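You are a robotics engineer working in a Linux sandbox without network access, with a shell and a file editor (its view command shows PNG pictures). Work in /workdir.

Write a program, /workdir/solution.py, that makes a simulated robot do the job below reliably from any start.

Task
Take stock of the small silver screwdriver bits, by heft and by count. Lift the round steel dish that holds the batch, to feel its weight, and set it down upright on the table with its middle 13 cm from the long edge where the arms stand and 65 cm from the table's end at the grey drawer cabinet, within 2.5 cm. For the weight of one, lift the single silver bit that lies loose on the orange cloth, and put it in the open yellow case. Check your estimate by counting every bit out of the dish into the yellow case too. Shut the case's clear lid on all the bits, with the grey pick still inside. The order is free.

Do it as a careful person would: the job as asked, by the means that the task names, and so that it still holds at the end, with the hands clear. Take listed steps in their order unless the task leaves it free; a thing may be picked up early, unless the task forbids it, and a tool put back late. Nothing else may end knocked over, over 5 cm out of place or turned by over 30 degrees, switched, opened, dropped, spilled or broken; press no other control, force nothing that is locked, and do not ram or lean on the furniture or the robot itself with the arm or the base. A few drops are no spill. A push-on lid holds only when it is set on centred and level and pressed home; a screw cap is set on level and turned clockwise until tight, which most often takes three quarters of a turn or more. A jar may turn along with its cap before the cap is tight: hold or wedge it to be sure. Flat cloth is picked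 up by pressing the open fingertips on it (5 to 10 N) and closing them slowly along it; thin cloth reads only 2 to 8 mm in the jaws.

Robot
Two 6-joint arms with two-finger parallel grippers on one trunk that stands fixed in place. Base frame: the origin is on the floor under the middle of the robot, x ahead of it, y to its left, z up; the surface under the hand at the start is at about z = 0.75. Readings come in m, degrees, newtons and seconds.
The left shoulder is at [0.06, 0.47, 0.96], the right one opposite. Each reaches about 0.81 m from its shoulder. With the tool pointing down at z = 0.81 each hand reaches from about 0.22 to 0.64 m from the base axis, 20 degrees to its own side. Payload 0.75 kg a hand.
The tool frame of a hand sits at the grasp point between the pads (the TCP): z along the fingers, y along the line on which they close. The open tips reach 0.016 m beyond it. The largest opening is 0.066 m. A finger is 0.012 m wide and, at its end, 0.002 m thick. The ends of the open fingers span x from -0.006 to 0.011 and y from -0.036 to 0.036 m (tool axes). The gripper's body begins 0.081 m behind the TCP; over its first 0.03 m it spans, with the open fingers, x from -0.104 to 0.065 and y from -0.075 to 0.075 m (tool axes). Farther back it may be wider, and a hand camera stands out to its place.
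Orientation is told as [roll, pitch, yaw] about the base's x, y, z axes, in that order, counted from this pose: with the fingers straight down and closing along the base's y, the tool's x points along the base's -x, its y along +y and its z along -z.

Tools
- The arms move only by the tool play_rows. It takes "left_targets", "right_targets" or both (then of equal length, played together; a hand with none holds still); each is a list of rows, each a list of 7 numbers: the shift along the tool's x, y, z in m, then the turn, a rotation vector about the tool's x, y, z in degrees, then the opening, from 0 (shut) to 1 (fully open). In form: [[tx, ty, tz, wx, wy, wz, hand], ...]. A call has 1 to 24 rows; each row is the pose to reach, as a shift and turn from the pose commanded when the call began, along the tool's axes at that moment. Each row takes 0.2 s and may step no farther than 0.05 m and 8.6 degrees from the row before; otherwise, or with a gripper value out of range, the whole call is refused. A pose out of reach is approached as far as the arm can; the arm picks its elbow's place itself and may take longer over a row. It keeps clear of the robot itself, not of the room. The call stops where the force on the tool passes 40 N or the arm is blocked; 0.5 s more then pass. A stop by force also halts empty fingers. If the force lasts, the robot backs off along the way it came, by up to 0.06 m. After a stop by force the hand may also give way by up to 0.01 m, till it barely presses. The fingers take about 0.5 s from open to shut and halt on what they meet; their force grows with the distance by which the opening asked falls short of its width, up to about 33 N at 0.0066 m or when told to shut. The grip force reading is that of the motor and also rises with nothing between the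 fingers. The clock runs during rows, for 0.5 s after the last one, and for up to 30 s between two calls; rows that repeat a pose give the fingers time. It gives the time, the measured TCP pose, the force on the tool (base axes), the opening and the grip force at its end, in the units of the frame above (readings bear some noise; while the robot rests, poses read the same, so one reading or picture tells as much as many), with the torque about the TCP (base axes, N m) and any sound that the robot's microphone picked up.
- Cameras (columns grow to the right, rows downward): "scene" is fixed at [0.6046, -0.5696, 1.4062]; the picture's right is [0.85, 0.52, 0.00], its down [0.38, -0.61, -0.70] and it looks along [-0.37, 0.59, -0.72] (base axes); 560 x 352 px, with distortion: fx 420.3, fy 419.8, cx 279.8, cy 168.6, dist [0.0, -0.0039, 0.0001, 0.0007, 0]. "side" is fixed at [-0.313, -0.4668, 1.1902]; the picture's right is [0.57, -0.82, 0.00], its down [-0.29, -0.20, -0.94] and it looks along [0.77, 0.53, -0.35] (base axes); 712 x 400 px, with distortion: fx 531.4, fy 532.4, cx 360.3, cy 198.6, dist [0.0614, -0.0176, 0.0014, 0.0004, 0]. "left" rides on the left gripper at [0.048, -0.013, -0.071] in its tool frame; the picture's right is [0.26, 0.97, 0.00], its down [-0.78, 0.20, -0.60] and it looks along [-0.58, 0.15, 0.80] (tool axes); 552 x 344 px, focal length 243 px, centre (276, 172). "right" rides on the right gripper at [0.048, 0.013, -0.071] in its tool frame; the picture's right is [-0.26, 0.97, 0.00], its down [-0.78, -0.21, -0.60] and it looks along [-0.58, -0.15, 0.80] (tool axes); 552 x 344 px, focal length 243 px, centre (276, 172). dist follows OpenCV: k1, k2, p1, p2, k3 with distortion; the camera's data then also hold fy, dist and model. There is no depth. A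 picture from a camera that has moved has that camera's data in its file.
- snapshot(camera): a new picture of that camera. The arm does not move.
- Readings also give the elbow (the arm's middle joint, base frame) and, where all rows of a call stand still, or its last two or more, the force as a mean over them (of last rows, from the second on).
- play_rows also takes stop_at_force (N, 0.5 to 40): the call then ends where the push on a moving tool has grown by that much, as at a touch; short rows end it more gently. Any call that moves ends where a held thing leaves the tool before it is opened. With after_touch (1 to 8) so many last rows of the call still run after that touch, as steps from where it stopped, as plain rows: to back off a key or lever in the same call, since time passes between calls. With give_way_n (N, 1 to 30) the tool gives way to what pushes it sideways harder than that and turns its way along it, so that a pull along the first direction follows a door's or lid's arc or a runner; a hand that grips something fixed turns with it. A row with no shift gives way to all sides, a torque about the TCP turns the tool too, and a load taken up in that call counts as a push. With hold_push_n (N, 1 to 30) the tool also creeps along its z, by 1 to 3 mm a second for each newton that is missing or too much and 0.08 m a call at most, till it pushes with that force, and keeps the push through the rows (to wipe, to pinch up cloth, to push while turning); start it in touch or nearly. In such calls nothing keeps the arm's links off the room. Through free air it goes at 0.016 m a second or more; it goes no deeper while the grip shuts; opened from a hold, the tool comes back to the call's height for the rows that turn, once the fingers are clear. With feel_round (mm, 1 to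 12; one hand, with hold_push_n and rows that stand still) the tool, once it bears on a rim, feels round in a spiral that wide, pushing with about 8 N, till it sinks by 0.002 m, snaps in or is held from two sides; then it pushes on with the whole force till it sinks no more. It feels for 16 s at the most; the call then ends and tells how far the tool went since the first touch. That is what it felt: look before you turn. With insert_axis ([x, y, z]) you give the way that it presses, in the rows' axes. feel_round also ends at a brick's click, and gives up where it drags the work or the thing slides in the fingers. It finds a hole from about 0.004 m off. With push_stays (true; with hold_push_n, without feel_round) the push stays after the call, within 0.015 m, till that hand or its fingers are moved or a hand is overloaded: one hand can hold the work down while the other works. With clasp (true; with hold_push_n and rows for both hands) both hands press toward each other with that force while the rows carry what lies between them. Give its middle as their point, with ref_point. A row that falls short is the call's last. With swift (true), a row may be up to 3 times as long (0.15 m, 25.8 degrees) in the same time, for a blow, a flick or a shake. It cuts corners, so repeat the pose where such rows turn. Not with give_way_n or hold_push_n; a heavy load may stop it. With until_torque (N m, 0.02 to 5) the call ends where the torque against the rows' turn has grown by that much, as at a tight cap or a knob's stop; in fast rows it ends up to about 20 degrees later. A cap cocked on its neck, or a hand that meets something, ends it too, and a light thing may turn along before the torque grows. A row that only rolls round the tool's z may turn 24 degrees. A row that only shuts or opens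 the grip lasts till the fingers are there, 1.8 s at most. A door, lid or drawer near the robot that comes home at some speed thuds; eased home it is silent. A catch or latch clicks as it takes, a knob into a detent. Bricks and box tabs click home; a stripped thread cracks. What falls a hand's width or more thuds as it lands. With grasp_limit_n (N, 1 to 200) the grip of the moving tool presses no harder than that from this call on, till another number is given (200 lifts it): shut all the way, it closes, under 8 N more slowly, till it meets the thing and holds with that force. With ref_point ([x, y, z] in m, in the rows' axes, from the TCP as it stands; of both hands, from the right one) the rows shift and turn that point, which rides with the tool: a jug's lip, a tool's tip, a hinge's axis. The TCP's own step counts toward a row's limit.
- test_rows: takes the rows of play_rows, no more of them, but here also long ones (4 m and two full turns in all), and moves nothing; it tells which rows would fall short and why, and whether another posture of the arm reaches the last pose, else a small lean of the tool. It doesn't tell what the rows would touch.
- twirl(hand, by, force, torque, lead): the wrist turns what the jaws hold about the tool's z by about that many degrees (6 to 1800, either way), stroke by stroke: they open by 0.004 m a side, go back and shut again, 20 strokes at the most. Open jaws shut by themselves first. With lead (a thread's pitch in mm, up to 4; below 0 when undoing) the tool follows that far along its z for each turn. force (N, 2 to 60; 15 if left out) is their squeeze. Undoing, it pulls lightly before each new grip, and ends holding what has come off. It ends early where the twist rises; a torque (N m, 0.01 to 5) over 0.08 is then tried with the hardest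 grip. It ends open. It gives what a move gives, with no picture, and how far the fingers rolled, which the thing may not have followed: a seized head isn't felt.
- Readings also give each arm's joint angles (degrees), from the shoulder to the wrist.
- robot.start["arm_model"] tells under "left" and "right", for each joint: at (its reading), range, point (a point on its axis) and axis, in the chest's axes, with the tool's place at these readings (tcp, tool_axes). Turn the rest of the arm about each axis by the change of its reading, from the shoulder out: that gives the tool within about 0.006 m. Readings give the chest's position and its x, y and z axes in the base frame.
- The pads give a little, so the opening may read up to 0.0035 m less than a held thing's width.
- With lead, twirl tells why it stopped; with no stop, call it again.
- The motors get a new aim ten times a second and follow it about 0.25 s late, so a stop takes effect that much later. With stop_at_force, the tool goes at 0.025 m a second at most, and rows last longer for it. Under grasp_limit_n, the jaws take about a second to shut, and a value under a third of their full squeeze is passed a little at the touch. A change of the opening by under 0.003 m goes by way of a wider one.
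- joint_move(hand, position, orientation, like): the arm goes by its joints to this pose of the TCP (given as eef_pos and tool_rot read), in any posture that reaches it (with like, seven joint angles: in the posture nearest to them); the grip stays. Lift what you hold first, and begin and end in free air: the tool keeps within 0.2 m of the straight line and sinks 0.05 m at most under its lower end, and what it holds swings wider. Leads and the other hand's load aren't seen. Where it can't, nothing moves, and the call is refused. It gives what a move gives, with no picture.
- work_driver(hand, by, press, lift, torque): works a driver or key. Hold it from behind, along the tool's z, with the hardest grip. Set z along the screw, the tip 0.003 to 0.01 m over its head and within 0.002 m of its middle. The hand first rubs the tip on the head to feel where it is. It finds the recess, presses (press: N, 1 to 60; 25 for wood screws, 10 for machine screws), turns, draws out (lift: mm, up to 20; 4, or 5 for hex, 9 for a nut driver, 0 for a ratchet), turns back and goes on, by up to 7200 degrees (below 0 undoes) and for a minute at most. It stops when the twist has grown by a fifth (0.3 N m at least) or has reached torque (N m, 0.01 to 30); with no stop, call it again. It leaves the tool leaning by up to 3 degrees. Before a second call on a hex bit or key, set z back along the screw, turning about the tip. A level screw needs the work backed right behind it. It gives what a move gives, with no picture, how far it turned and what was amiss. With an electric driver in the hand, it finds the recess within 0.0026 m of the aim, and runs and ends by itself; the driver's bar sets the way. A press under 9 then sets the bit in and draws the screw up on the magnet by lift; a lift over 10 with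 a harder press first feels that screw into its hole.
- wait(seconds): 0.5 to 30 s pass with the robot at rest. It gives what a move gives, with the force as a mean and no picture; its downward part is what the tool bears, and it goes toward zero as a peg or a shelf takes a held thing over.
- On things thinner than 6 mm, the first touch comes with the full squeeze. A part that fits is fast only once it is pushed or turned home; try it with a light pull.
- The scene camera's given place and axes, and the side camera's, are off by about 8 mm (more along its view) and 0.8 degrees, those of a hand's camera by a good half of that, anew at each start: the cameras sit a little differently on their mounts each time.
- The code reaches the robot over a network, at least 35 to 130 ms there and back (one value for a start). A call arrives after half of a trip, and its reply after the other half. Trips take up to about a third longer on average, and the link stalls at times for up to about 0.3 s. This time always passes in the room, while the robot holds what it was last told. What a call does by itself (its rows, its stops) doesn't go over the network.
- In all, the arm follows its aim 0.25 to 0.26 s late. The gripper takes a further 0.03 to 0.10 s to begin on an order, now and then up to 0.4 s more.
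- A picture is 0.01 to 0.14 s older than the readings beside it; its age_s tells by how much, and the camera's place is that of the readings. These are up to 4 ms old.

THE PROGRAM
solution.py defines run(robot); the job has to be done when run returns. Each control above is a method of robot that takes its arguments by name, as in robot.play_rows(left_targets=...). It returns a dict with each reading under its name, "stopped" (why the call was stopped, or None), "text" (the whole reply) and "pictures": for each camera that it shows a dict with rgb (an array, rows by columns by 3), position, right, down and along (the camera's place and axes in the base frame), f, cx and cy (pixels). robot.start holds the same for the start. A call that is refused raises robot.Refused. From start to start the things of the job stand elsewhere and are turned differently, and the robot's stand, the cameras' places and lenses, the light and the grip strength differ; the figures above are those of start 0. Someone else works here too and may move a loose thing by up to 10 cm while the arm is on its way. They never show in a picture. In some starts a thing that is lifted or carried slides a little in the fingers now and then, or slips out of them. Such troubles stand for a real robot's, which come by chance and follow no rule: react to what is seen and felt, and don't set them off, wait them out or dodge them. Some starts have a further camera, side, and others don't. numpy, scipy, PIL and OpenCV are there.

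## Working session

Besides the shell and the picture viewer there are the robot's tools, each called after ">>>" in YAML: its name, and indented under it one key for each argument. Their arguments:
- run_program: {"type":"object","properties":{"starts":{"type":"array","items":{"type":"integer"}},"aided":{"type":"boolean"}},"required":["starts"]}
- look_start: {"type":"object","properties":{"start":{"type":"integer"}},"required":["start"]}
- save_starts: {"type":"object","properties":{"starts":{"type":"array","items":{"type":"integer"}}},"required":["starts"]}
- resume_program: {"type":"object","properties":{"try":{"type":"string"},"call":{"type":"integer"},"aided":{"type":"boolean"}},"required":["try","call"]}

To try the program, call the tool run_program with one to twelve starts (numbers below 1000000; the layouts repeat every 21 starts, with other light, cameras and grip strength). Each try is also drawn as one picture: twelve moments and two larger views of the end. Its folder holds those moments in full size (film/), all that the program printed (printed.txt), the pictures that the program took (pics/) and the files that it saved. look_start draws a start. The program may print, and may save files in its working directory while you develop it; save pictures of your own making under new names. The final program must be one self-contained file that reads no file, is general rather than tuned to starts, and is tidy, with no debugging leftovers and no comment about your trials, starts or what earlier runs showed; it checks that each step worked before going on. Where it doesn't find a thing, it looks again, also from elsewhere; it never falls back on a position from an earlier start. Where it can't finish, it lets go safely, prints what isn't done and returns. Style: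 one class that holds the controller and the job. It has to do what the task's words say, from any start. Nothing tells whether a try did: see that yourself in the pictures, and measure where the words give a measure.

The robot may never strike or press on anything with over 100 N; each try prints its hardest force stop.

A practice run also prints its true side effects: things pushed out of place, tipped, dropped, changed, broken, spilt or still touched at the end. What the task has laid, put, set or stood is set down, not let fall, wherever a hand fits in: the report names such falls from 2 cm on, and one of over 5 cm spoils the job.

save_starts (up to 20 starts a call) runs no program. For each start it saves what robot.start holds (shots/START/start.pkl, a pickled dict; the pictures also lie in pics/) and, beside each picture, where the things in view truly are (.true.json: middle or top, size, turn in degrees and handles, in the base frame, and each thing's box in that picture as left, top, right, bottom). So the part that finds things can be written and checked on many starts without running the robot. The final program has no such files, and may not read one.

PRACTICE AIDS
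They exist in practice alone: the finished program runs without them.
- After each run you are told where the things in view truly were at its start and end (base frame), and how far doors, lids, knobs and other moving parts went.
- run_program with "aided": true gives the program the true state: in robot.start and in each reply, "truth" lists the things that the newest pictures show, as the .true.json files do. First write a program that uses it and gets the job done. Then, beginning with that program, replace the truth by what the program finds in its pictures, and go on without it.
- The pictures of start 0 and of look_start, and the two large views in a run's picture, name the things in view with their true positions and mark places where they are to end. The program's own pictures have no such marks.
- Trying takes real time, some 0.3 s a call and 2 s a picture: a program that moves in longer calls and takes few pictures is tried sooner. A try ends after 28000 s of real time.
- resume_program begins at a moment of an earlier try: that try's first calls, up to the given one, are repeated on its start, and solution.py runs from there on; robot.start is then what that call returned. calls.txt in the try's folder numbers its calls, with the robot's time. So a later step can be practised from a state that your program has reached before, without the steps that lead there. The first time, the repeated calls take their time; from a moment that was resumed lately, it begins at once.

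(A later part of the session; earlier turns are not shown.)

```bash
cd /workdir; mkdir -p dev view; cat > dev/summ.py <<'E'
import pickle,json,glob,numpy as np
for s in range(40):
    d=pickle.load(open(f'shots/{s}/start.pkl','rb'))
    th={}
    L=[]
    for c in d['pictures']:
        t=json.load(open(f'shots/{s}/pics/000_{c}.true.json'))
        for x in t['things']:
            k=(x['name'],tuple(x.get('centre',x.get('top'))))
            th[k]=x
    print('==',s,list(d['pictures']),d['left_eef_pos'],d['left_tool_rot'],d['right_eef_pos'],d['right_tool_rot'],d['chest position'])
    for k,x in sorted(th.items()):
        print('   ',k[0],k[1],x.get('yaw'),x.get('size') if k[0] not in('driver bit',) else '',x.get('now',''),x.get('axis',''),x.get('pivot',''))
E
python3 dev/summ.py | head -230
```

```text
== 0 ['scene', 'right', 'left', 'side'] [0.2849, 0.0567, 1.049] [0.6, 0.3, 0.0] [0.353, -0.2242, 1.0288] [-0.3, 0.5, -0.1] [0.0, -0.0001, 0.9599]
    bit case lid (0.465, -0.06, 0.786) None None 125.3 [0.0, 1.0, 0.0] [0.437, -0.06, 0.759]
    blue parts tray (0.62, -0.27, 0.759) -87.0 [0.2, 0.14, 0.018]   
    driver bit (0.316, -0.03, 0.752) -90.0    
    driver bit (0.366, -0.265, 0.766) -90.0    
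    driver bit (0.396, -0.235, 0.766) -90.0    
    orange work table (0.69, 0.372, 0.75) -90.0 [1.825, 0.89]   
    plastic opening pick (0.393, -0.019, 0.755) -90.0 [0.028, 0.025, 0.001]   
    steel parts dish (0.38, -0.25, 0.771) -90.0 [0.15, 0.146, 0.042]   
    yellow bit case (0.399, -0.06, 0.756) -90.0 [0.13, 0.074, 0.013]   
== 1 ['scene', 'right', 'left', 'side'] [0.3274, 0.1348, 1.0616] [0.5, 0.5, -0.1] [0.336, -0.1105, 1.0035] [-0.4, 0.4, 0.1] [0.0001, -0.0001, 0.96]
    bit case lid (0.465, 0.04, 0.786) None None 125.3 [0.0, 1.0, 0.0] [0.438, 0.04, 0.759]
    blue parts tray (0.62, -0.17, 0.759) -87.0 [0.2, 0.14, 0.018]   
    driver bit (0.316, 0.07, 0.752) -90.0    
    driver bit (0.366, -0.165, 0.766) -90.0    
    driver bit (0.396, -0.135, 0.766) -90.0    
    hair dryer cord (0.626, 0.208, 0.756) None None   
    plastic opening pick (0.393, 0.081, 0.755) -90.0 [0.028, 0.025, 0.001]   
    steel parts dish (0.38, -0.15, 0.771) -90.0 [0.15, 0.146, 0.042]   
    yellow bit case (0.399, 0.04, 0.756) -90.0 [0.13, 0.074, 0.013]   
== 2 ['scene', 'right', 'left', 'side'] [0.3209, 0.1504, 1.0342] [0.6, 0.5, -0.1] [0.333, -0.1205, 0.9938] [-0.7, 0.5, 0.0] [-0.0001, 0.0001, 0.9602]
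    bit case lid (0.415, 0.04, 0.786) None None 125.3 [0.0, 1.0, 0.0] [0.388, 0.04, 0.759]
    blue parts tray (0.57, -0.17, 0.759) -87.0 [0.2, 0.14, 0.018]   
    driver bit (0.266, 0.07, 0.752) -90.0    
    driver bit (0.316, -0.165, 0.766) -90.0    
    driver bit (0.346, -0.135, 0.766) -90.0    
    dusting brush (0.594, -0.369, 0.754) -6.0 [0.188, 0.026, 0.008]   
    hair dryer cord (0.576, 0.208, 0.756) None None   
    plastic opening pick (0.343, 0.081, 0.755) -90.0 [0.028, 0.025, 0.001]   
    steel parts dish (0.33, -0.15, 0.771) -90.0 [0.15, 0.146, 0.042]   
    yellow bit case (0.349, 0.04, 0.756) -90.0 [0.13, 0.074, 0.013]   
== 3 ['scene', 'right', 'left', 'side'] [0.288, 0.0337, 1.047] [0.7, 0.4, -0.1] [0.438, -0.3362, 1.0455] [-0.2, 0.5, 0.1] [0.0001, -0.0, 0.96]
    bit case lid (0.465, -0.06, 0.786) None None 125.3 [0.0, 1.0, 0.0] [0.438, -0.06, 0.759]
    blue parts tray (0.62, -0.27, 0.759) -87.0 [0.2, 0.14, 0.018]   
    driver bit (0.316, -0.03, 0.752) -90.0    
    driver bit (0.366, -0.265, 0.766) -90.0    
    driver bit (0.396, -0.235, 0.766) -90.0    
    dusting brush (0.644, -0.469, 0.754) -6.0 [0.188, 0.026, 0.008]   
    hair dryer cord (0.626, 0.108, 0.756) None None   
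    plastic opening pick (0.393, -0.019, 0.755) -90.0 [0.028, 0.025, 0.001]   
    steel parts dish (0.38, -0.25, 0.771) -90.0 [0.15, 0.146, 0.042]   
    yellow bit case (0.399, -0.06, 0.756) -90.0 [0.13, 0.074, 0.013]   
== 4 ['scene', 'right', 'left', 'side'] [0.3705, 0.1942, 0.9853] [0.5, 0.5, 0.0] [0.283, -0.0645, 1.0474] [-0.7, 0.4, 0.1] [-0.0002, -0.0001, 0.9601]
    bit case lid (0.465, 0.09, 0.786) None None 125.3 [0.0, 1.0, 0.0] [0.438, 0.09, 0.759]
    driver bit (0.316, 0.12, 0.752) -90.0    
    driver bit (0.366, -0.115, 0.766) -90.0    
    driver bit (0.396, -0.085, 0.766) -90.0    
    hair dryer cord (0.626, 0.258, 0.756) None None   
    plastic opening pick (0.393, 0.131, 0.755) -90.0 [0.028, 0.025, 0.001]   
    steel parts dish (0.38, -0.1, 0.771) -90.0 [0.15, 0.146, 0.042]   
    yellow bit case (0.399, 0.09, 0.756) -90.0 [0.13, 0.074, 0.013]   
== 5 ['scene', 'right', 'left', 'side'] [0.3696, 0.1948, 0.972] [0.4, 0.6, 0.0] [0.3334, -0.1184, 0.9959] [-0.6, 0.5, 0.0] [-0.0, 0.0001, 0.9598]
    bit case lid (0.415, 0.04, 0.786) None None 125.3 [0.0, 1.0, 0.0] [0.388, 0.04, 0.759]
    blue parts tray (0.57, -0.17, 0.759) -87.0 [0.2, 0.14, 0.018]   
    driver bit (0.266, 0.07, 0.752) -90.0    
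    driver bit (0.316, -0.165, 0.766) -90.0    
    driver bit (0.346, -0.135, 0.766) -90.0    
    dusting brush (0.594, -0.369, 0.754) -6.0 [0.188, 0.026, 0.008]   
    hair dryer cord (0.576, 0.208, 0.756) None None   
    plastic opening pick (0.343, 0.081, 0.755) -90.0 [0.028, 0.025, 0.001]   
    steel parts dish (0.33, -0.15, 0.771) -90.0 [0.15, 0.146, 0.042]   
    yellow bit case (0.349, 0.04, 0.756) -90.0 [0.13, 0.074, 0.013]   
== 6 ['scene', 'right', 'left', 'side'] [0.3702, 0.1944, 1.0116] [0.4, 0.5, -0.1] [0.3907, -0.1485, 0.9711] [-0.6, 0.4, 0.0] [0.0001, 0.0001, 0.9599]
    bit case lid (0.415, 0.04, 0.786) None None 125.3 [0.0, 1.0, 0.0] [0.388, 0.04, 0.759]
    blue parts tray (0.57, -0.17, 0.759) -87.0 [0.2, 0.14, 0.018]   
    driver bit (0.266, 0.07, 0.752) -90.0    
    driver bit (0.316, -0.165, 0.766) -90.0    
    driver bit (0.346, -0.135, 0.766) -90.0    
    dusting brush (0.594, -0.369, 0.754) -6.0 [0.188, 0.026, 0.008]   
    hair dryer cord (0.576, 0.208, 0.756) None None   
    orange work table (0.64, 0.473, 0.75) -90.0 [1.825, 0.89]   
    plastic opening pick (0.343, 0.081, 0.755) -90.0 [0.028, 0.025, 0.001]   
    spare hard drive (0.73, -0.17, 0.753) -82.0 [0.1, 0.07, 0.007]   
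    spare memory module (0.73, -0.29, 0.752) -102.0 [0.03, 0.068, 0.003]   
    steel parts dish (0.33, -0.15, 0.771) -90.0 [0.15, 0.146, 0.042]   
    yellow bit case (0.349, 0.04, 0.756) -90.0 [0.13, 0.074, 0.013]   
== 7 ['scene', 'right', 'left', 'side'] [0.3321, 0.1219, 0.9921] [0.5, 0.4, 0.0] [0.3319, -0.1229, 0.9821] [-0.5, 0.3, 0.1] [-0.0001, -0.0001, 0.96]
    bit case lid (0.415, 0.04, 0.786) None None 125.3 [0.0, 1.0, 0.0] [0.388, 0.04, 0.759]
    blue parts tray (0.57, -0.17, 0.759) -87.0 [0.2, 0.14, 0.018]   
    driver bit (0.266, 0.07, 0.752) -90.0    
    driver bit (0.316, -0.165, 0.766) -90.0    
    driver bit (0.346, -0.135, 0.766) -90.0    
    dusting brush (0.594, -0.369, 0.754) -6.0 [0.188, 0.026, 0.008]   
    hair dryer cord (0.576, 0.208, 0.756) None None   
    orange work table (0.64, 0.473, 0.75) -90.0 [1.825, 0.89]   
    plastic opening pick (0.343, 0.081, 0.755) -90.0 [0.028, 0.025, 0.001]   
    steel parts dish (0.33, -0.15, 0.771) -90.0 [0.15, 0.146, 0.042]   
    yellow bit case (0.349, 0.04, 0.756) -90.0 [0.13, 0.074, 0.013]   
== 8 ['scene', 'right', 'left', 'side'] [0.3599, 0.2139, 1.0317] [0.5, 0.5, 0.0] [0.3379, -0.1058, 1.0469] [-0.6, 0.5, 0.0] [-0.0001, -0.0, 0.9598]
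    bit case lid (0.415, 0.09, 0.786) None None 125.3 [0.0, 1.0, 0.0] [0.388, 0.09, 0.759]
    blue parts tray (0.57, -0.12, 0.759) -87.0 [0.2, 0.14, 0.018]   
    driver bit (0.266, 0.12, 0.752) -90.0    
    driver bit (0.316, -0.115, 0.766) -90.0    
    driver bit (0.346, -0.085, 0.766) -90.0    
    hair dryer cord (0.576, 0.258, 0.756) None None   
    plastic opening pick (0.343, 0.131, 0.755) -90.0 [0.028, 0.025, 0.001]   
    steel parts dish (0.33, -0.1, 0.771) -90.0 [0.15, 0.146, 0.042]   
    yellow bit case (0.349, 0.09, 0.756) -90.0 [0.13, 0.074, 0.013]   
== 9 ['scene', 'right', 'left', 'side'] [0.2671, 0.113, 1.0781] [0.6, 0.3, -0.1] [0.2678, -0.1114, 1.0692] [-0.6, 0.4, 0.0] [-0.0, 0.0, 0.9601]
    bit case lid (0.415, 0.04, 0.786) None None 125.3 [0.0, 1.0, 0.0] [0.388, 0.04, 0.759]
    blue parts tray (0.57, -0.17, 0.759) -87.0 [0.2, 0.14, 0.018]   
    driver bit (0.266, 0.07, 0.752) -90.0    
    driver bit (0.316, -0.165, 0.766) -90.0    
    driver bit (0.346, -0.135, 0.766) -90.0    
    plastic opening pick (0.343, 0.081, 0.755) -90.0 [0.028, 0.025, 0.001]   
    steel parts dish (0.33, -0.15, 0.771) -90.0 [0.15, 0.146, 0.042]   
    yellow bit case (0.349, 0.04, 0.756) -90.0 [0.13, 0.074, 0.013]   
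== 10 ['scene', 'right', 'left', 'side'] [0.3144, 0.1642, 1.0546] [0.5, 0.4, 0.0] [0.344, -0.0828, 1.0051] [-0.7, 0.5, 0.1] [-0.0002, -0.0001, 0.96]
    bit case lid (0.415, 0.09, 0.786) None None 125.3 [0.0, 1.0, 0.0] [0.388, 0.09, 0.759]
    blue parts tray (0.57, -0.12, 0.759) -87.0 [0.2, 0.14, 0.018]   
    driver bit (0.266, 0.12, 0.752) -90.0    
    driver bit (0.316, -0.115, 0.766) -90.0    
    driver bit (0.346, -0.085, 0.766) -90.0    
    dusting brush (0.594, -0.319, 0.754) -6.0 [0.188, 0.026, 0.008]   
    hair dryer cord (0.576, 0.258, 0.756) None None   
    plastic opening pick (0.343, 0.131, 0.755) -90.0 [0.028, 0.025, 0.001]   
    steel parts dish (0.33, -0.1, 0.771) -90.0 [0.15, 0.146, 0.042]   
    yellow bit case (0.349, 0.09, 0.756) -90.0 [0.13, 0.074, 0.013]   
== 11 ['scene', 'right', 'left', 'side'] [0.3153, 0.1621, 1.0399] [0.5, 0.4, -0.1] [0.2777, -0.0816, 1.0493] [-0.6, 0.3, 0.0] [-0.0001, -0.0, 0.96]
    bit case lid (0.415, 0.09, 0.786) None None 125.3 [0.0, 1.0, 0.0] [0.388, 0.09, 0.759]
    blue parts tray (0.57, -0.12, 0.759) -87.0 [0.2, 0.14, 0.018]   
    driver bit (0.266, 0.12, 0.752) -90.0    
    driver bit (0.316, -0.115, 0.766) -90.0    
    driver bit (0.346, -0.085, 0.766) -90.0    
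    hair dryer cord (0.576, 0.258, 0.756) None None   
    plastic opening pick (0.343, 0.131, 0.755) -90.0 [0.028, 0.025, 0.001]   
    steel parts dish (0.33, -0.1, 0.771) -90.0 [0.15, 0.146, 0.042]   
    yellow bit case (0.349, 0.09, 0.756) -90.0 [0.13, 0.074, 0.013]   
== 12 ['scene', 'right', 'left', 'side'] [0.3227, 0.147, 1.022] [0.4, 0.3, -0.1] [0.3316, -0.1241, 1.0574] [-0.5, 0.4, 0.1] [-0.0001, -0.0, 0.9599]
    bit case lid (0.415, 0.04, 0.786) None None 125.3 [0.0, 1.0, 0.0] [0.388, 0.04, 0.759]
    blue parts tray (0.57, -0.17, 0.759) -87.0 [0.2, 0.14, 0.018]   
    driver bit (0.266, 0.07, 0.752) -90.0    
    driver bit (0.316, -0.165, 0.766) -90.0    
    driver bit (0.346, -0.135, 0.766) -90.0    
    hair dryer cord (0.576, 0.208, 0.756) None None   
    plastic opening pick (0.343, 0.081, 0.755) -90.0 [0.028, 0.025, 0.001]   
    steel parts dish (0.33, -0.15, 0.771) -90.0 [0.15, 0.146, 0.042]   
    yellow bit case (0.349, 0.04, 0.756) -90.0 [0.13, 0.074, 0.013]   
== 13 ['scene', 'right', 'left', 'side'] [0.3291, 0.1306, 0.9931] [0.6, 0.5, -0.1] [0.3105, -0.1704, 1.0725] [-0.3, 0.4, 0.1] [-0.0001, -0.0002, 0.96]
    bit case lid (0.465, 0.04, 0.786) None None 125.3 [0.0, 1.0, 0.0] [0.438, 0.04, 0.759]
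    blue parts tray (0.62, -0.17, 0.759) -87.0 [0.2, 0.14, 0.018]   
    driver bit (0.316, 0.07, 0.752) -90.0    
    driver bit (0.366, -0.165, 0.766) -90.0    
    driver bit (0.396, -0.135, 0.766) -90.0    
    hair dryer cord (0.626, 0.208, 0.756) None None   
    orange work table (0.69, 0.472, 0.75) -90.0 [1.825, 0.89]   
    plastic opening pick (0.393, 0.081, 0.755) -90.0 [0.028, 0.025, 0.001]   
    steel parts dish (0.38, -0.15, 0.771) -90.0 [0.15, 0.146, 0.042]   
    yellow bit case (0.399, 0.04, 0.756) -90.0 [0.13, 0.074, 0.013]   
== 14 ['scene', 'right', 'left', 'side'] [0.3532, 0.0202, 0.9683] [0.7, 0.5, -0.1] [0.3534, -0.3427, 0.9945] [0.0, 0.4, 0.1] [-0.0, -0.0002, 0.9599]
    bit case lid (0.415, -0.06, 0.786) None None 125.3 [0.0, 1.0, 0.0] [0.388, -0.06, 0.759]
    blue parts tray (0.57, -0.27, 0.759) -87.0 [0.2, 0.14, 0.018]   
    driver bit (0.266, -0.03, 0.752) -90.0    
    driver bit (0.316, -0.265, 0.766) -90.0    
    driver bit (0.346, -0.235, 0.766) -90.0    
    dusting brush (0.594, -0.469, 0.754) -6.0 [0.188, 0.026, 0.008]   
    hair dryer cord (0.576, 0.108, 0.756) None None   
    orange work table (0.64, 0.373, 0.75) -90.0 [1.825, 0.89]   
    plastic opening pick (0.343, -0.019, 0.755) -90.0 [0.028, 0.025, 0.001]   
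    spare memory module (0.73, -0.39, 0.752) -102.0 [0.03, 0.068, 0.003]   
    steel parts dish (0.33, -0.25, 0.771) -90.0 [0.15, 0.146, 0.042]   
    yellow bit case (0.349, -0.06, 0.756) -90.0 [0.13, 0.074, 0.013]   
== 15 ['scene', 'right', 'left', 'side'] [0.3735, 0.2535, 0.9957] [0.5, 0.5, 0.0] [0.3454, -0.0773, 1.0075] [-0.5, 0.5, 0.1] [-0.0001, -0.0, 0.96]
    bit case lid (0.415, 0.09, 0.786) None None 125.3 [0.0, 1.0, 0.0] [0.388, 0.09, 0.759]
    blue parts tray (0.57, -0.12, 0.759) -87.0 [0.2, 0.14, 0.018]   
    driver bit (0.266, 0.12, 0.752) -90.0    
    driver bit (0.316, -0.115, 0.766) -90.0    
    driver bit (0.346, -0.085, 0.766) -90.0    
    dusting brush (0.594, -0.319, 0.754) -6.0 [0.188, 0.026, 0.008]   
    hair dryer cord (0.576, 0.258, 0.756) None None   
    plastic opening pick (0.343, 0.131, 0.755) -90.0 [0.028, 0.025, 0.001]   
    steel parts dish (0.33, -0.1, 0.771) -90.0 [0.15, 0.146, 0.042]   
    yellow bit case (0.349, 0.09, 0.756) -90.0 [0.13, 0.074, 0.013]   
== 16 ['scene', 'right', 'left', 'side'] [0.3107, 0.1703, 1.0586] [0.5, 0.4, -0.1] [0.3373, -0.1062, 0.9835] [-0.5, 0.4, 0.1] [-0.0, -0.0, 0.96]
    bit case lid (0.415, 0.09, 0.786) None None 125.3 [0.0, 1.0, 0.0] [0.388, 0.09, 0.759]
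    blue parts tray (0.57, -0.12, 0.759) -87.0 [0.2, 0.14, 0.018]   
    driver bit (0.266, 0.12, 0.752) -90.0    
    driver bit (0.316, -0.115, 0.766) -90.0    
    driver bit (0.346, -0.085, 0.766) -90.0    
    dusting brush (0.594, -0.319, 0.754) -6.0 [0.188, 0.026, 0.008]   
    hair dryer cord (0.576, 0.258, 0.756) None None   
    orange work table (0.64, 0.522, 0.75) -90.0 [1.825, 0.89]   
    plastic opening pick (0.343, 0.131, 0.755) -90.0 [0.028, 0.025, 0.001]   
    steel parts dish (0.33, -0.1, 0.771) -90.0 [0.15, 0.146, 0.042]   
    yellow bit case (0.349, 0.09, 0.756) -90.0 [0.13, 0.074, 0.013]   
== 17 ['scene', 'right', 'left', 'side'] [0.3983, 0.2163, 0.9686] [0.5, 0.6, 0.0] [0.3337, -0.1175, 1.0116] [-0.7, 0.5, 0.0] [-0.0, 0.0002, 0.9598]
    bit case lid (0.415, 0.04, 0.786) None None 125.3 [0.0, 1.0, 0.0] [0.388, 0.04, 0.759]
    blue parts tray (0.57, -0.17, 0.759) -87.0 [0.2, 0.14, 0.018]   
    driver bit (0.266, 0.07, 0.752) -90.0    
    driver bit (0.316, -0.165, 0.766) -90.0    
    driver bit (0.346, -0.135, 0.766) -90.0    
    hair dryer cord (0.576, 0.208, 0.756) None None   
    plastic opening pick (0.343, 0.081, 0.755) -90.0 [0.028, 0.025, 0.001]   
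    slim disc drive (0.731, 0.393, 0.777) -94.0 [0.128, 0.113, 0.012]   
    steel parts dish (0.33, -0.15, 0.771) -90.0 [0.15, 0.146, 0.042]   
    yellow bit case (0.349, 0.04, 0.756) -90.0 [0.13, 0.074, 0.013]   
== 18 ['scene', 'right', 'left', 'side'] [0.2889, 0.028, 1.0358] [0.6, 0.3, 0.0] [0.4437, -0.3552, 0.9961] [0.0, 0.4, 0.0] [-0.0, -0.0001, 0.9601]
    bit case lid (0.465, -0.06, 0.786) None None 125.3 [0.0, 1.0, 0.0] [0.438, -0.06, 0.759]
    blue parts tray (0.62, -0.27, 0.759) -87.0 [0.2, 0.14, 0.018]   
    driver bit (0.316, -0.03, 0.752) -90.0    
    driver bit (0.366, -0.265, 0.766) -90.0    
    driver bit (0.396, -0.235, 0.766) -90.0    
    dusting brush (0.644, -0.469, 0.754) -6.0 [0.188, 0.026, 0.008]   
    hair dryer cord (0.626, 0.108, 0.756) None None   
    orange work table (0.69, 0.373, 0.75) -90.0 [1.825, 0.89]   
    plastic opening pick (0.393, -0.019, 0.755) -90.0 [0.028, 0.025, 0.001]   
    spare hard drive (0.78, -0.27, 0.753) -82.0 [0.1, 0.07, 0.007]   
    spare memory module (0.78, -0.39, 0.752) -102.0 [0.03, 0.068, 0.003]   
    steel parts dish (0.38, -0.25, 0.771) -90.0 [0.15, 0.146, 0.042]   
    yellow bit case (0.399, -0.06, 0.756) -90.0 [0.13, 0.074, 0.013]   
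== 19 ['scene', 'right', 'left', 'side'] [0.3927, 0.1436, 0.9786] [0.5, 0.5, -0.1] [0.333, -0.1209, 1.0493] [-0.6, 0.4, 0.1] [-0.0001, 0.0001, 0.9601]
    bit case lid (0.465, 0.04, 0.786) None None 125.3 [0.0, 1.0, 0.0] [0.438, 0.04, 0.759]
    blue parts tray (0.62, -0.17, 0.759) -87.0 [0.2, 0.14, 0.018]   
    driver bit (0.316, 0.07, 0.752) -90.0    
    driver bit (0.366, -0.165, 0.766) -90.0    
    driver bit (0.396, -0.135, 0.766) -90.0    
    hair dryer cord (0.626, 0.208, 0.756) None None   
    plastic opening pick (0.393, 0.081, 0.755) -90.0 [0.028, 0.025, 0.001]   
    steel parts dish (0.38, -0.15, 0.771) -90.0 [0.15, 0.146, 0.042]   
    yellow bit case (0.399, 0.04, 0.756) -90.0 [0.13, 0.074, 0.013]   
== 20 ['scene', 'right', 'left', 'side'] [0.3753, 0.1845, 1.0164] [0.5, 0.5, 0.0] [0.344, -0.0819, 1.0265] [-0.6, 0.6, 0.1] [-0.0002, -0.0, 0.9599]
    bit case lid (0.415, 0.09, 0.786) None None 125.3 [0.0, 1.0, 0.0] [0.388, 0.09, 0.759]
    blue parts tray (0.57, -0.12, 0.759) -87.0 [0.2, 0.14, 0.018]   
    driver bit (0.266, 0.12, 0.752) -90.0    
    driver bit (0.316, -0.115, 0.766) -90.0    
    driver bit (0.346, -0.085, 0.766) -90.0    
    dusting brush (0.594, -0.319, 0.754) -6.0 [0.188, 0.026, 0.008]   
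    hair dryer cord (0.576, 0.258, 0.756) None None   
    plastic opening pick (0.343, 0.131, 0.755) -90.0 [0.028, 0.025, 0.001]   
    steel parts dish (0.33, -0.1, 0.771) -90.0 [0.15, 0.146, 0.042]   Traceback (most recent call last):
  File "/workdir/dev/summ.py", line 13, in <module>
    print('   ',k[0],k[1],x.get('yaw'),x.get('size') if k[0] not in('driver bit',) else '',x.get('now',''),x.get('axis',''),x.get('pivot',''))
    ~~~~~^^^^^^^^^^^^^^^^^^^^^^^^^^^^^^^^^^^^^^^^^^^^^^^^^^^^^^^^^^^^^^^^^^^^^^^^^^^^^^^^^^^^^^^^^^^^^^^^^^^^^^^^^^^^^^^^^^^^^^^^^^^^^^^^^^^^^
BrokenPipeError: [Errno 32] Broken pipe
```

```bash
cd /workdir; python3 dev/summ.py | grep -E "==|steel|yellow|driver" | awk '/==/{printf "\n%s %s %s %s %s %s ", $2,$3,$4,$5,$6,""; next}{printf "%s ", $0}' | sed 's/  */ /g; s/\[0.1[35][^]]*\]//g' | tail -20
cat > dev/mont.py <<'E'
import pickle,sys,numpy as np,cv2
cam=sys.argv[1]; ss=[int(a) for a in sys.argv[3:]]
ims=[]
for s in ss:
    d=pickle.load(open(f'shots/{s}/start.pkl','rb'))
    if cam not in d['pictures']: continue
    im=d['pictures'][cam]['rgb'][:,:,::-1].copy()
    cv2.putText(im,str(s),(5,20),0,0.7,(0,255,0),2)
    ims.append(im)
h=max(i.shape[0] for i in ims);w=max(i.shape[1] for i in ims)
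n=3
M=np.zeros((h*((len(ims)+n-1)//n),w*n,3),np.uint8)
for k,i in enumerate(ims): M[k//n*h:k//n*h+i.shape[0],k%n*w:k%n*w+i.shape[1]]=i
cv2.imwrite(sys.argv[2],M)
E
python3 dev/mont.py scene view/m_scene.png 0 1 2 3 4 5 6 8 9 14 15 18; python3 dev/mont.py right view/m_right.png 0 1 2 3 4 5 6 8 9 14 15 18;  python3 dev/mont.py left view/m_left.png 0 1 2 3 4 5 6 8 9 14 15 18
```

```text
20 ['scene', 'right', 'left', 'side'] driver bit (0.266, 0.12, 0.752) -90.0 driver bit (0.316, -0.115, 0.766) -90.0 driver bit (0.346, -0.085, 0.766) -90.0 steel parts dish (0.33, -0.1, 0.771) -90.0  yellow bit case (0.349, 0.09, 0.756) -90.0  
21 ['scene', 'right', 'left', 'side'] driver bit (0.316, -0.03, 0.752) -90.0 driver bit (0.366, -0.265, 0.766) -90.0 driver bit (0.396, -0.235, 0.766) -90.0 steel parts dish (0.38, -0.25, 0.771) -90.0  yellow bit case (0.399, -0.06, 0.756) -90.0  
22 ['scene', 'right', 'left', 'side'] driver bit (0.316, 0.07, 0.752) -90.0 driver bit (0.366, -0.165, 0.766) -90.0 driver bit (0.396, -0.135, 0.766) -90.0 steel parts dish (0.38, -0.15, 0.771) -90.0  yellow bit case (0.399, 0.04, 0.756) -90.0  
23 ['scene', 'right', 'left', 'side'] driver bit (0.266, 0.07, 0.752) -90.0 driver bit (0.316, -0.165, 0.766) -90.0 driver bit (0.346, -0.135, 0.766) -90.0 steel parts dish (0.33, -0.15, 0.771) -90.0  yellow bit case (0.349, 0.04, 0.756) -90.0  
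24 ['scene', 'right', 'left', 'side'] driver bit (0.316, -0.03, 0.752) -90.0 driver bit (0.366, -0.265, 0.766) -90.0 driver bit (0.396, -0.235, 0.766) -90.0 steel parts dish (0.38, -0.25, 0.771) -90.0  yellow bit case (0.399, -0.06, 0.756) -90.0  
25 ['scene', 'right', 'left', 'side'] driver bit (0.316, 0.12, 0.752) -90.0 driver bit (0.366, -0.115, 0.766) -90.0 driver bit (0.396, -0.085, 0.766) -90.0 steel parts dish (0.38, -0.1, 0.771) -90.0  yellow bit case (0.399, 0.09, 0.756) -90.0  
26 ['scene', 'right', 'left', 'side'] driver bit (0.266, 0.07, 0.752) -90.0 driver bit (0.316, -0.165, 0.766) -90.0 driver bit (0.346, -0.135, 0.766) -90.0 steel parts dish (0.33, -0.15, 0.771) -90.0  yellow bit case (0.349, 0.04, 0.756) -90.0  
27 ['scene', 'right', 'left', 'side'] driver bit (0.266, 0.07, 0.752) -90.0 driver bit (0.316, -0.165, 0.766) -90.0 driver bit (0.346, -0.135, 0.766) -90.0 steel parts dish (0.33, -0.15, 0.771) -90.0  yellow bit case (0.349, 0.04, 0.756) -90.0  
28 ['scene', 'right', 'left', 'side'] driver bit (0.266, 0.07, 0.752) -90.0 driver bit (0.316, -0.165, 0.766) -90.0 driver bit (0.346, -0.135, 0.766) -90.0 steel parts dish (0.33, -0.15, 0.771) -90.0  yellow bit case (0.349, 0.04, 0.756) -90.0  
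29 ['scene', 'right', 'left', 'side'] driver bit (0.266, 0.12, 0.752) -90.0 driver bit (0.316, -0.115, 0.766) -90.0 driver bit (0.346, -0.085, 0.766) -90.0 steel parts dish (0.33, -0.1, 0.771) -90.0  yellow bit case (0.349, 0.09, 0.756) -90.0  
30 ['scene', 'right', 'left', 'side'] driver bit (0.266, 0.07, 0.752) -90.0 driver bit (0.316, -0.165, 0.766) -90.0 driver bit (0.346, -0.135, 0.766) -90.0 steel parts dish (0.33, -0.15, 0.771) -90.0  yellow bit case (0.349, 0.04, 0.756) -90.0  
31 ['scene', 'right', 'left', 'side'] driver bit (0.266, 0.12, 0.752) -90.0 driver bit (0.316, -0.115, 0.766) -90.0 driver bit (0.346, -0.085, 0.766) -90.0 steel parts dish (0.33, -0.1, 0.771) -90.0  yellow bit case (0.349, 0.09, 0.756) -90.0  
32 ['scene', 'right', 'left', 'side'] driver bit (0.266, 0.12, 0.752) -90.0 driver bit (0.316, -0.115, 0.766) -90.0 driver bit (0.346, -0.085, 0.766) -90.0 steel parts dish (0.33, -0.1, 0.771) -90.0  yellow bit case (0.349, 0.09, 0.756) -90.0  
33 ['scene', 'right', 'left', 'side'] driver bit (0.266, 0.07, 0.752) -90.0 driver bit (0.316, -0.165, 0.766) -90.0 driver bit (0.346, -0.135, 0.766) -90.0 steel parts dish (0.33, -0.15, 0.771) -90.0  yellow bit case (0.349, 0.04, 0.756) -90.0  
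34 ['scene', 'right', 'left', 'side'] driver bit (0.316, 0.07, 0.752) -90.0 driver bit (0.366, -0.165, 0.766) -90.0 driver bit (0.396, -0.135, 0.766) -90.0 steel parts dish (0.38, -0.15, 0.771) -90.0  yellow bit case (0.399, 0.04, 0.756) -90.0  
35 ['scene', 'right', 'left', 'side'] driver bit (0.316, -0.265, 0.766) -90.0 driver bit (0.346, -0.235, 0.766) -90.0 steel parts dish (0.33, -0.25, 0.771) -90.0  yellow bit case (0.349, -0.06, 0.756) -90.0  
36 ['scene', 'right', 'left', 'side'] driver bit (0.266, 0.12, 0.752) -90.0 driver bit (0.316, -0.115, 0.766) -90.0 driver bit (0.346, -0.085, 0.766) -90.0 steel parts dish (0.33, -0.1, 0.771) -90.0  yellow bit case (0.349, 0.09, 0.756) -90.0  
37 ['scene', 'right', 'left', 'side'] driver bit (0.266, 0.12, 0.752) -90.0 driver bit (0.316, -0.115, 0.766) -90.0 driver bit (0.346, -0.085, 0.766) -90.0 steel parts dish (0.33, -0.1, 0.771) -90.0  yellow bit case (0.349, 0.09, 0.756) -90.0  
38 ['scene', 'right', 'left', 'side'] driver bit (0.266, 0.07, 0.752) -90.0 driver bit (0.316, -0.165, 0.766) -90.0 driver bit (0.346, -0.135, 0.766) -90.0 steel parts dish (0.33, -0.15, 0.771) -90.0  yellow bit case (0.349, 0.04, 0.756) -90.0  
39 ['scene', 'right', 'left', 'side'] driver bit (0.316, -0.03, 0.752) -90.0 driver bit (0.366, -0.265, 0.766) -90.0 driver bit (0.396, -0.235, 0.766) -90.0 steel parts dish (0.38, -0.25, 0.771) -90.0  yellow bit case (0.399, -0.06, 0.756) -90.0  
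```

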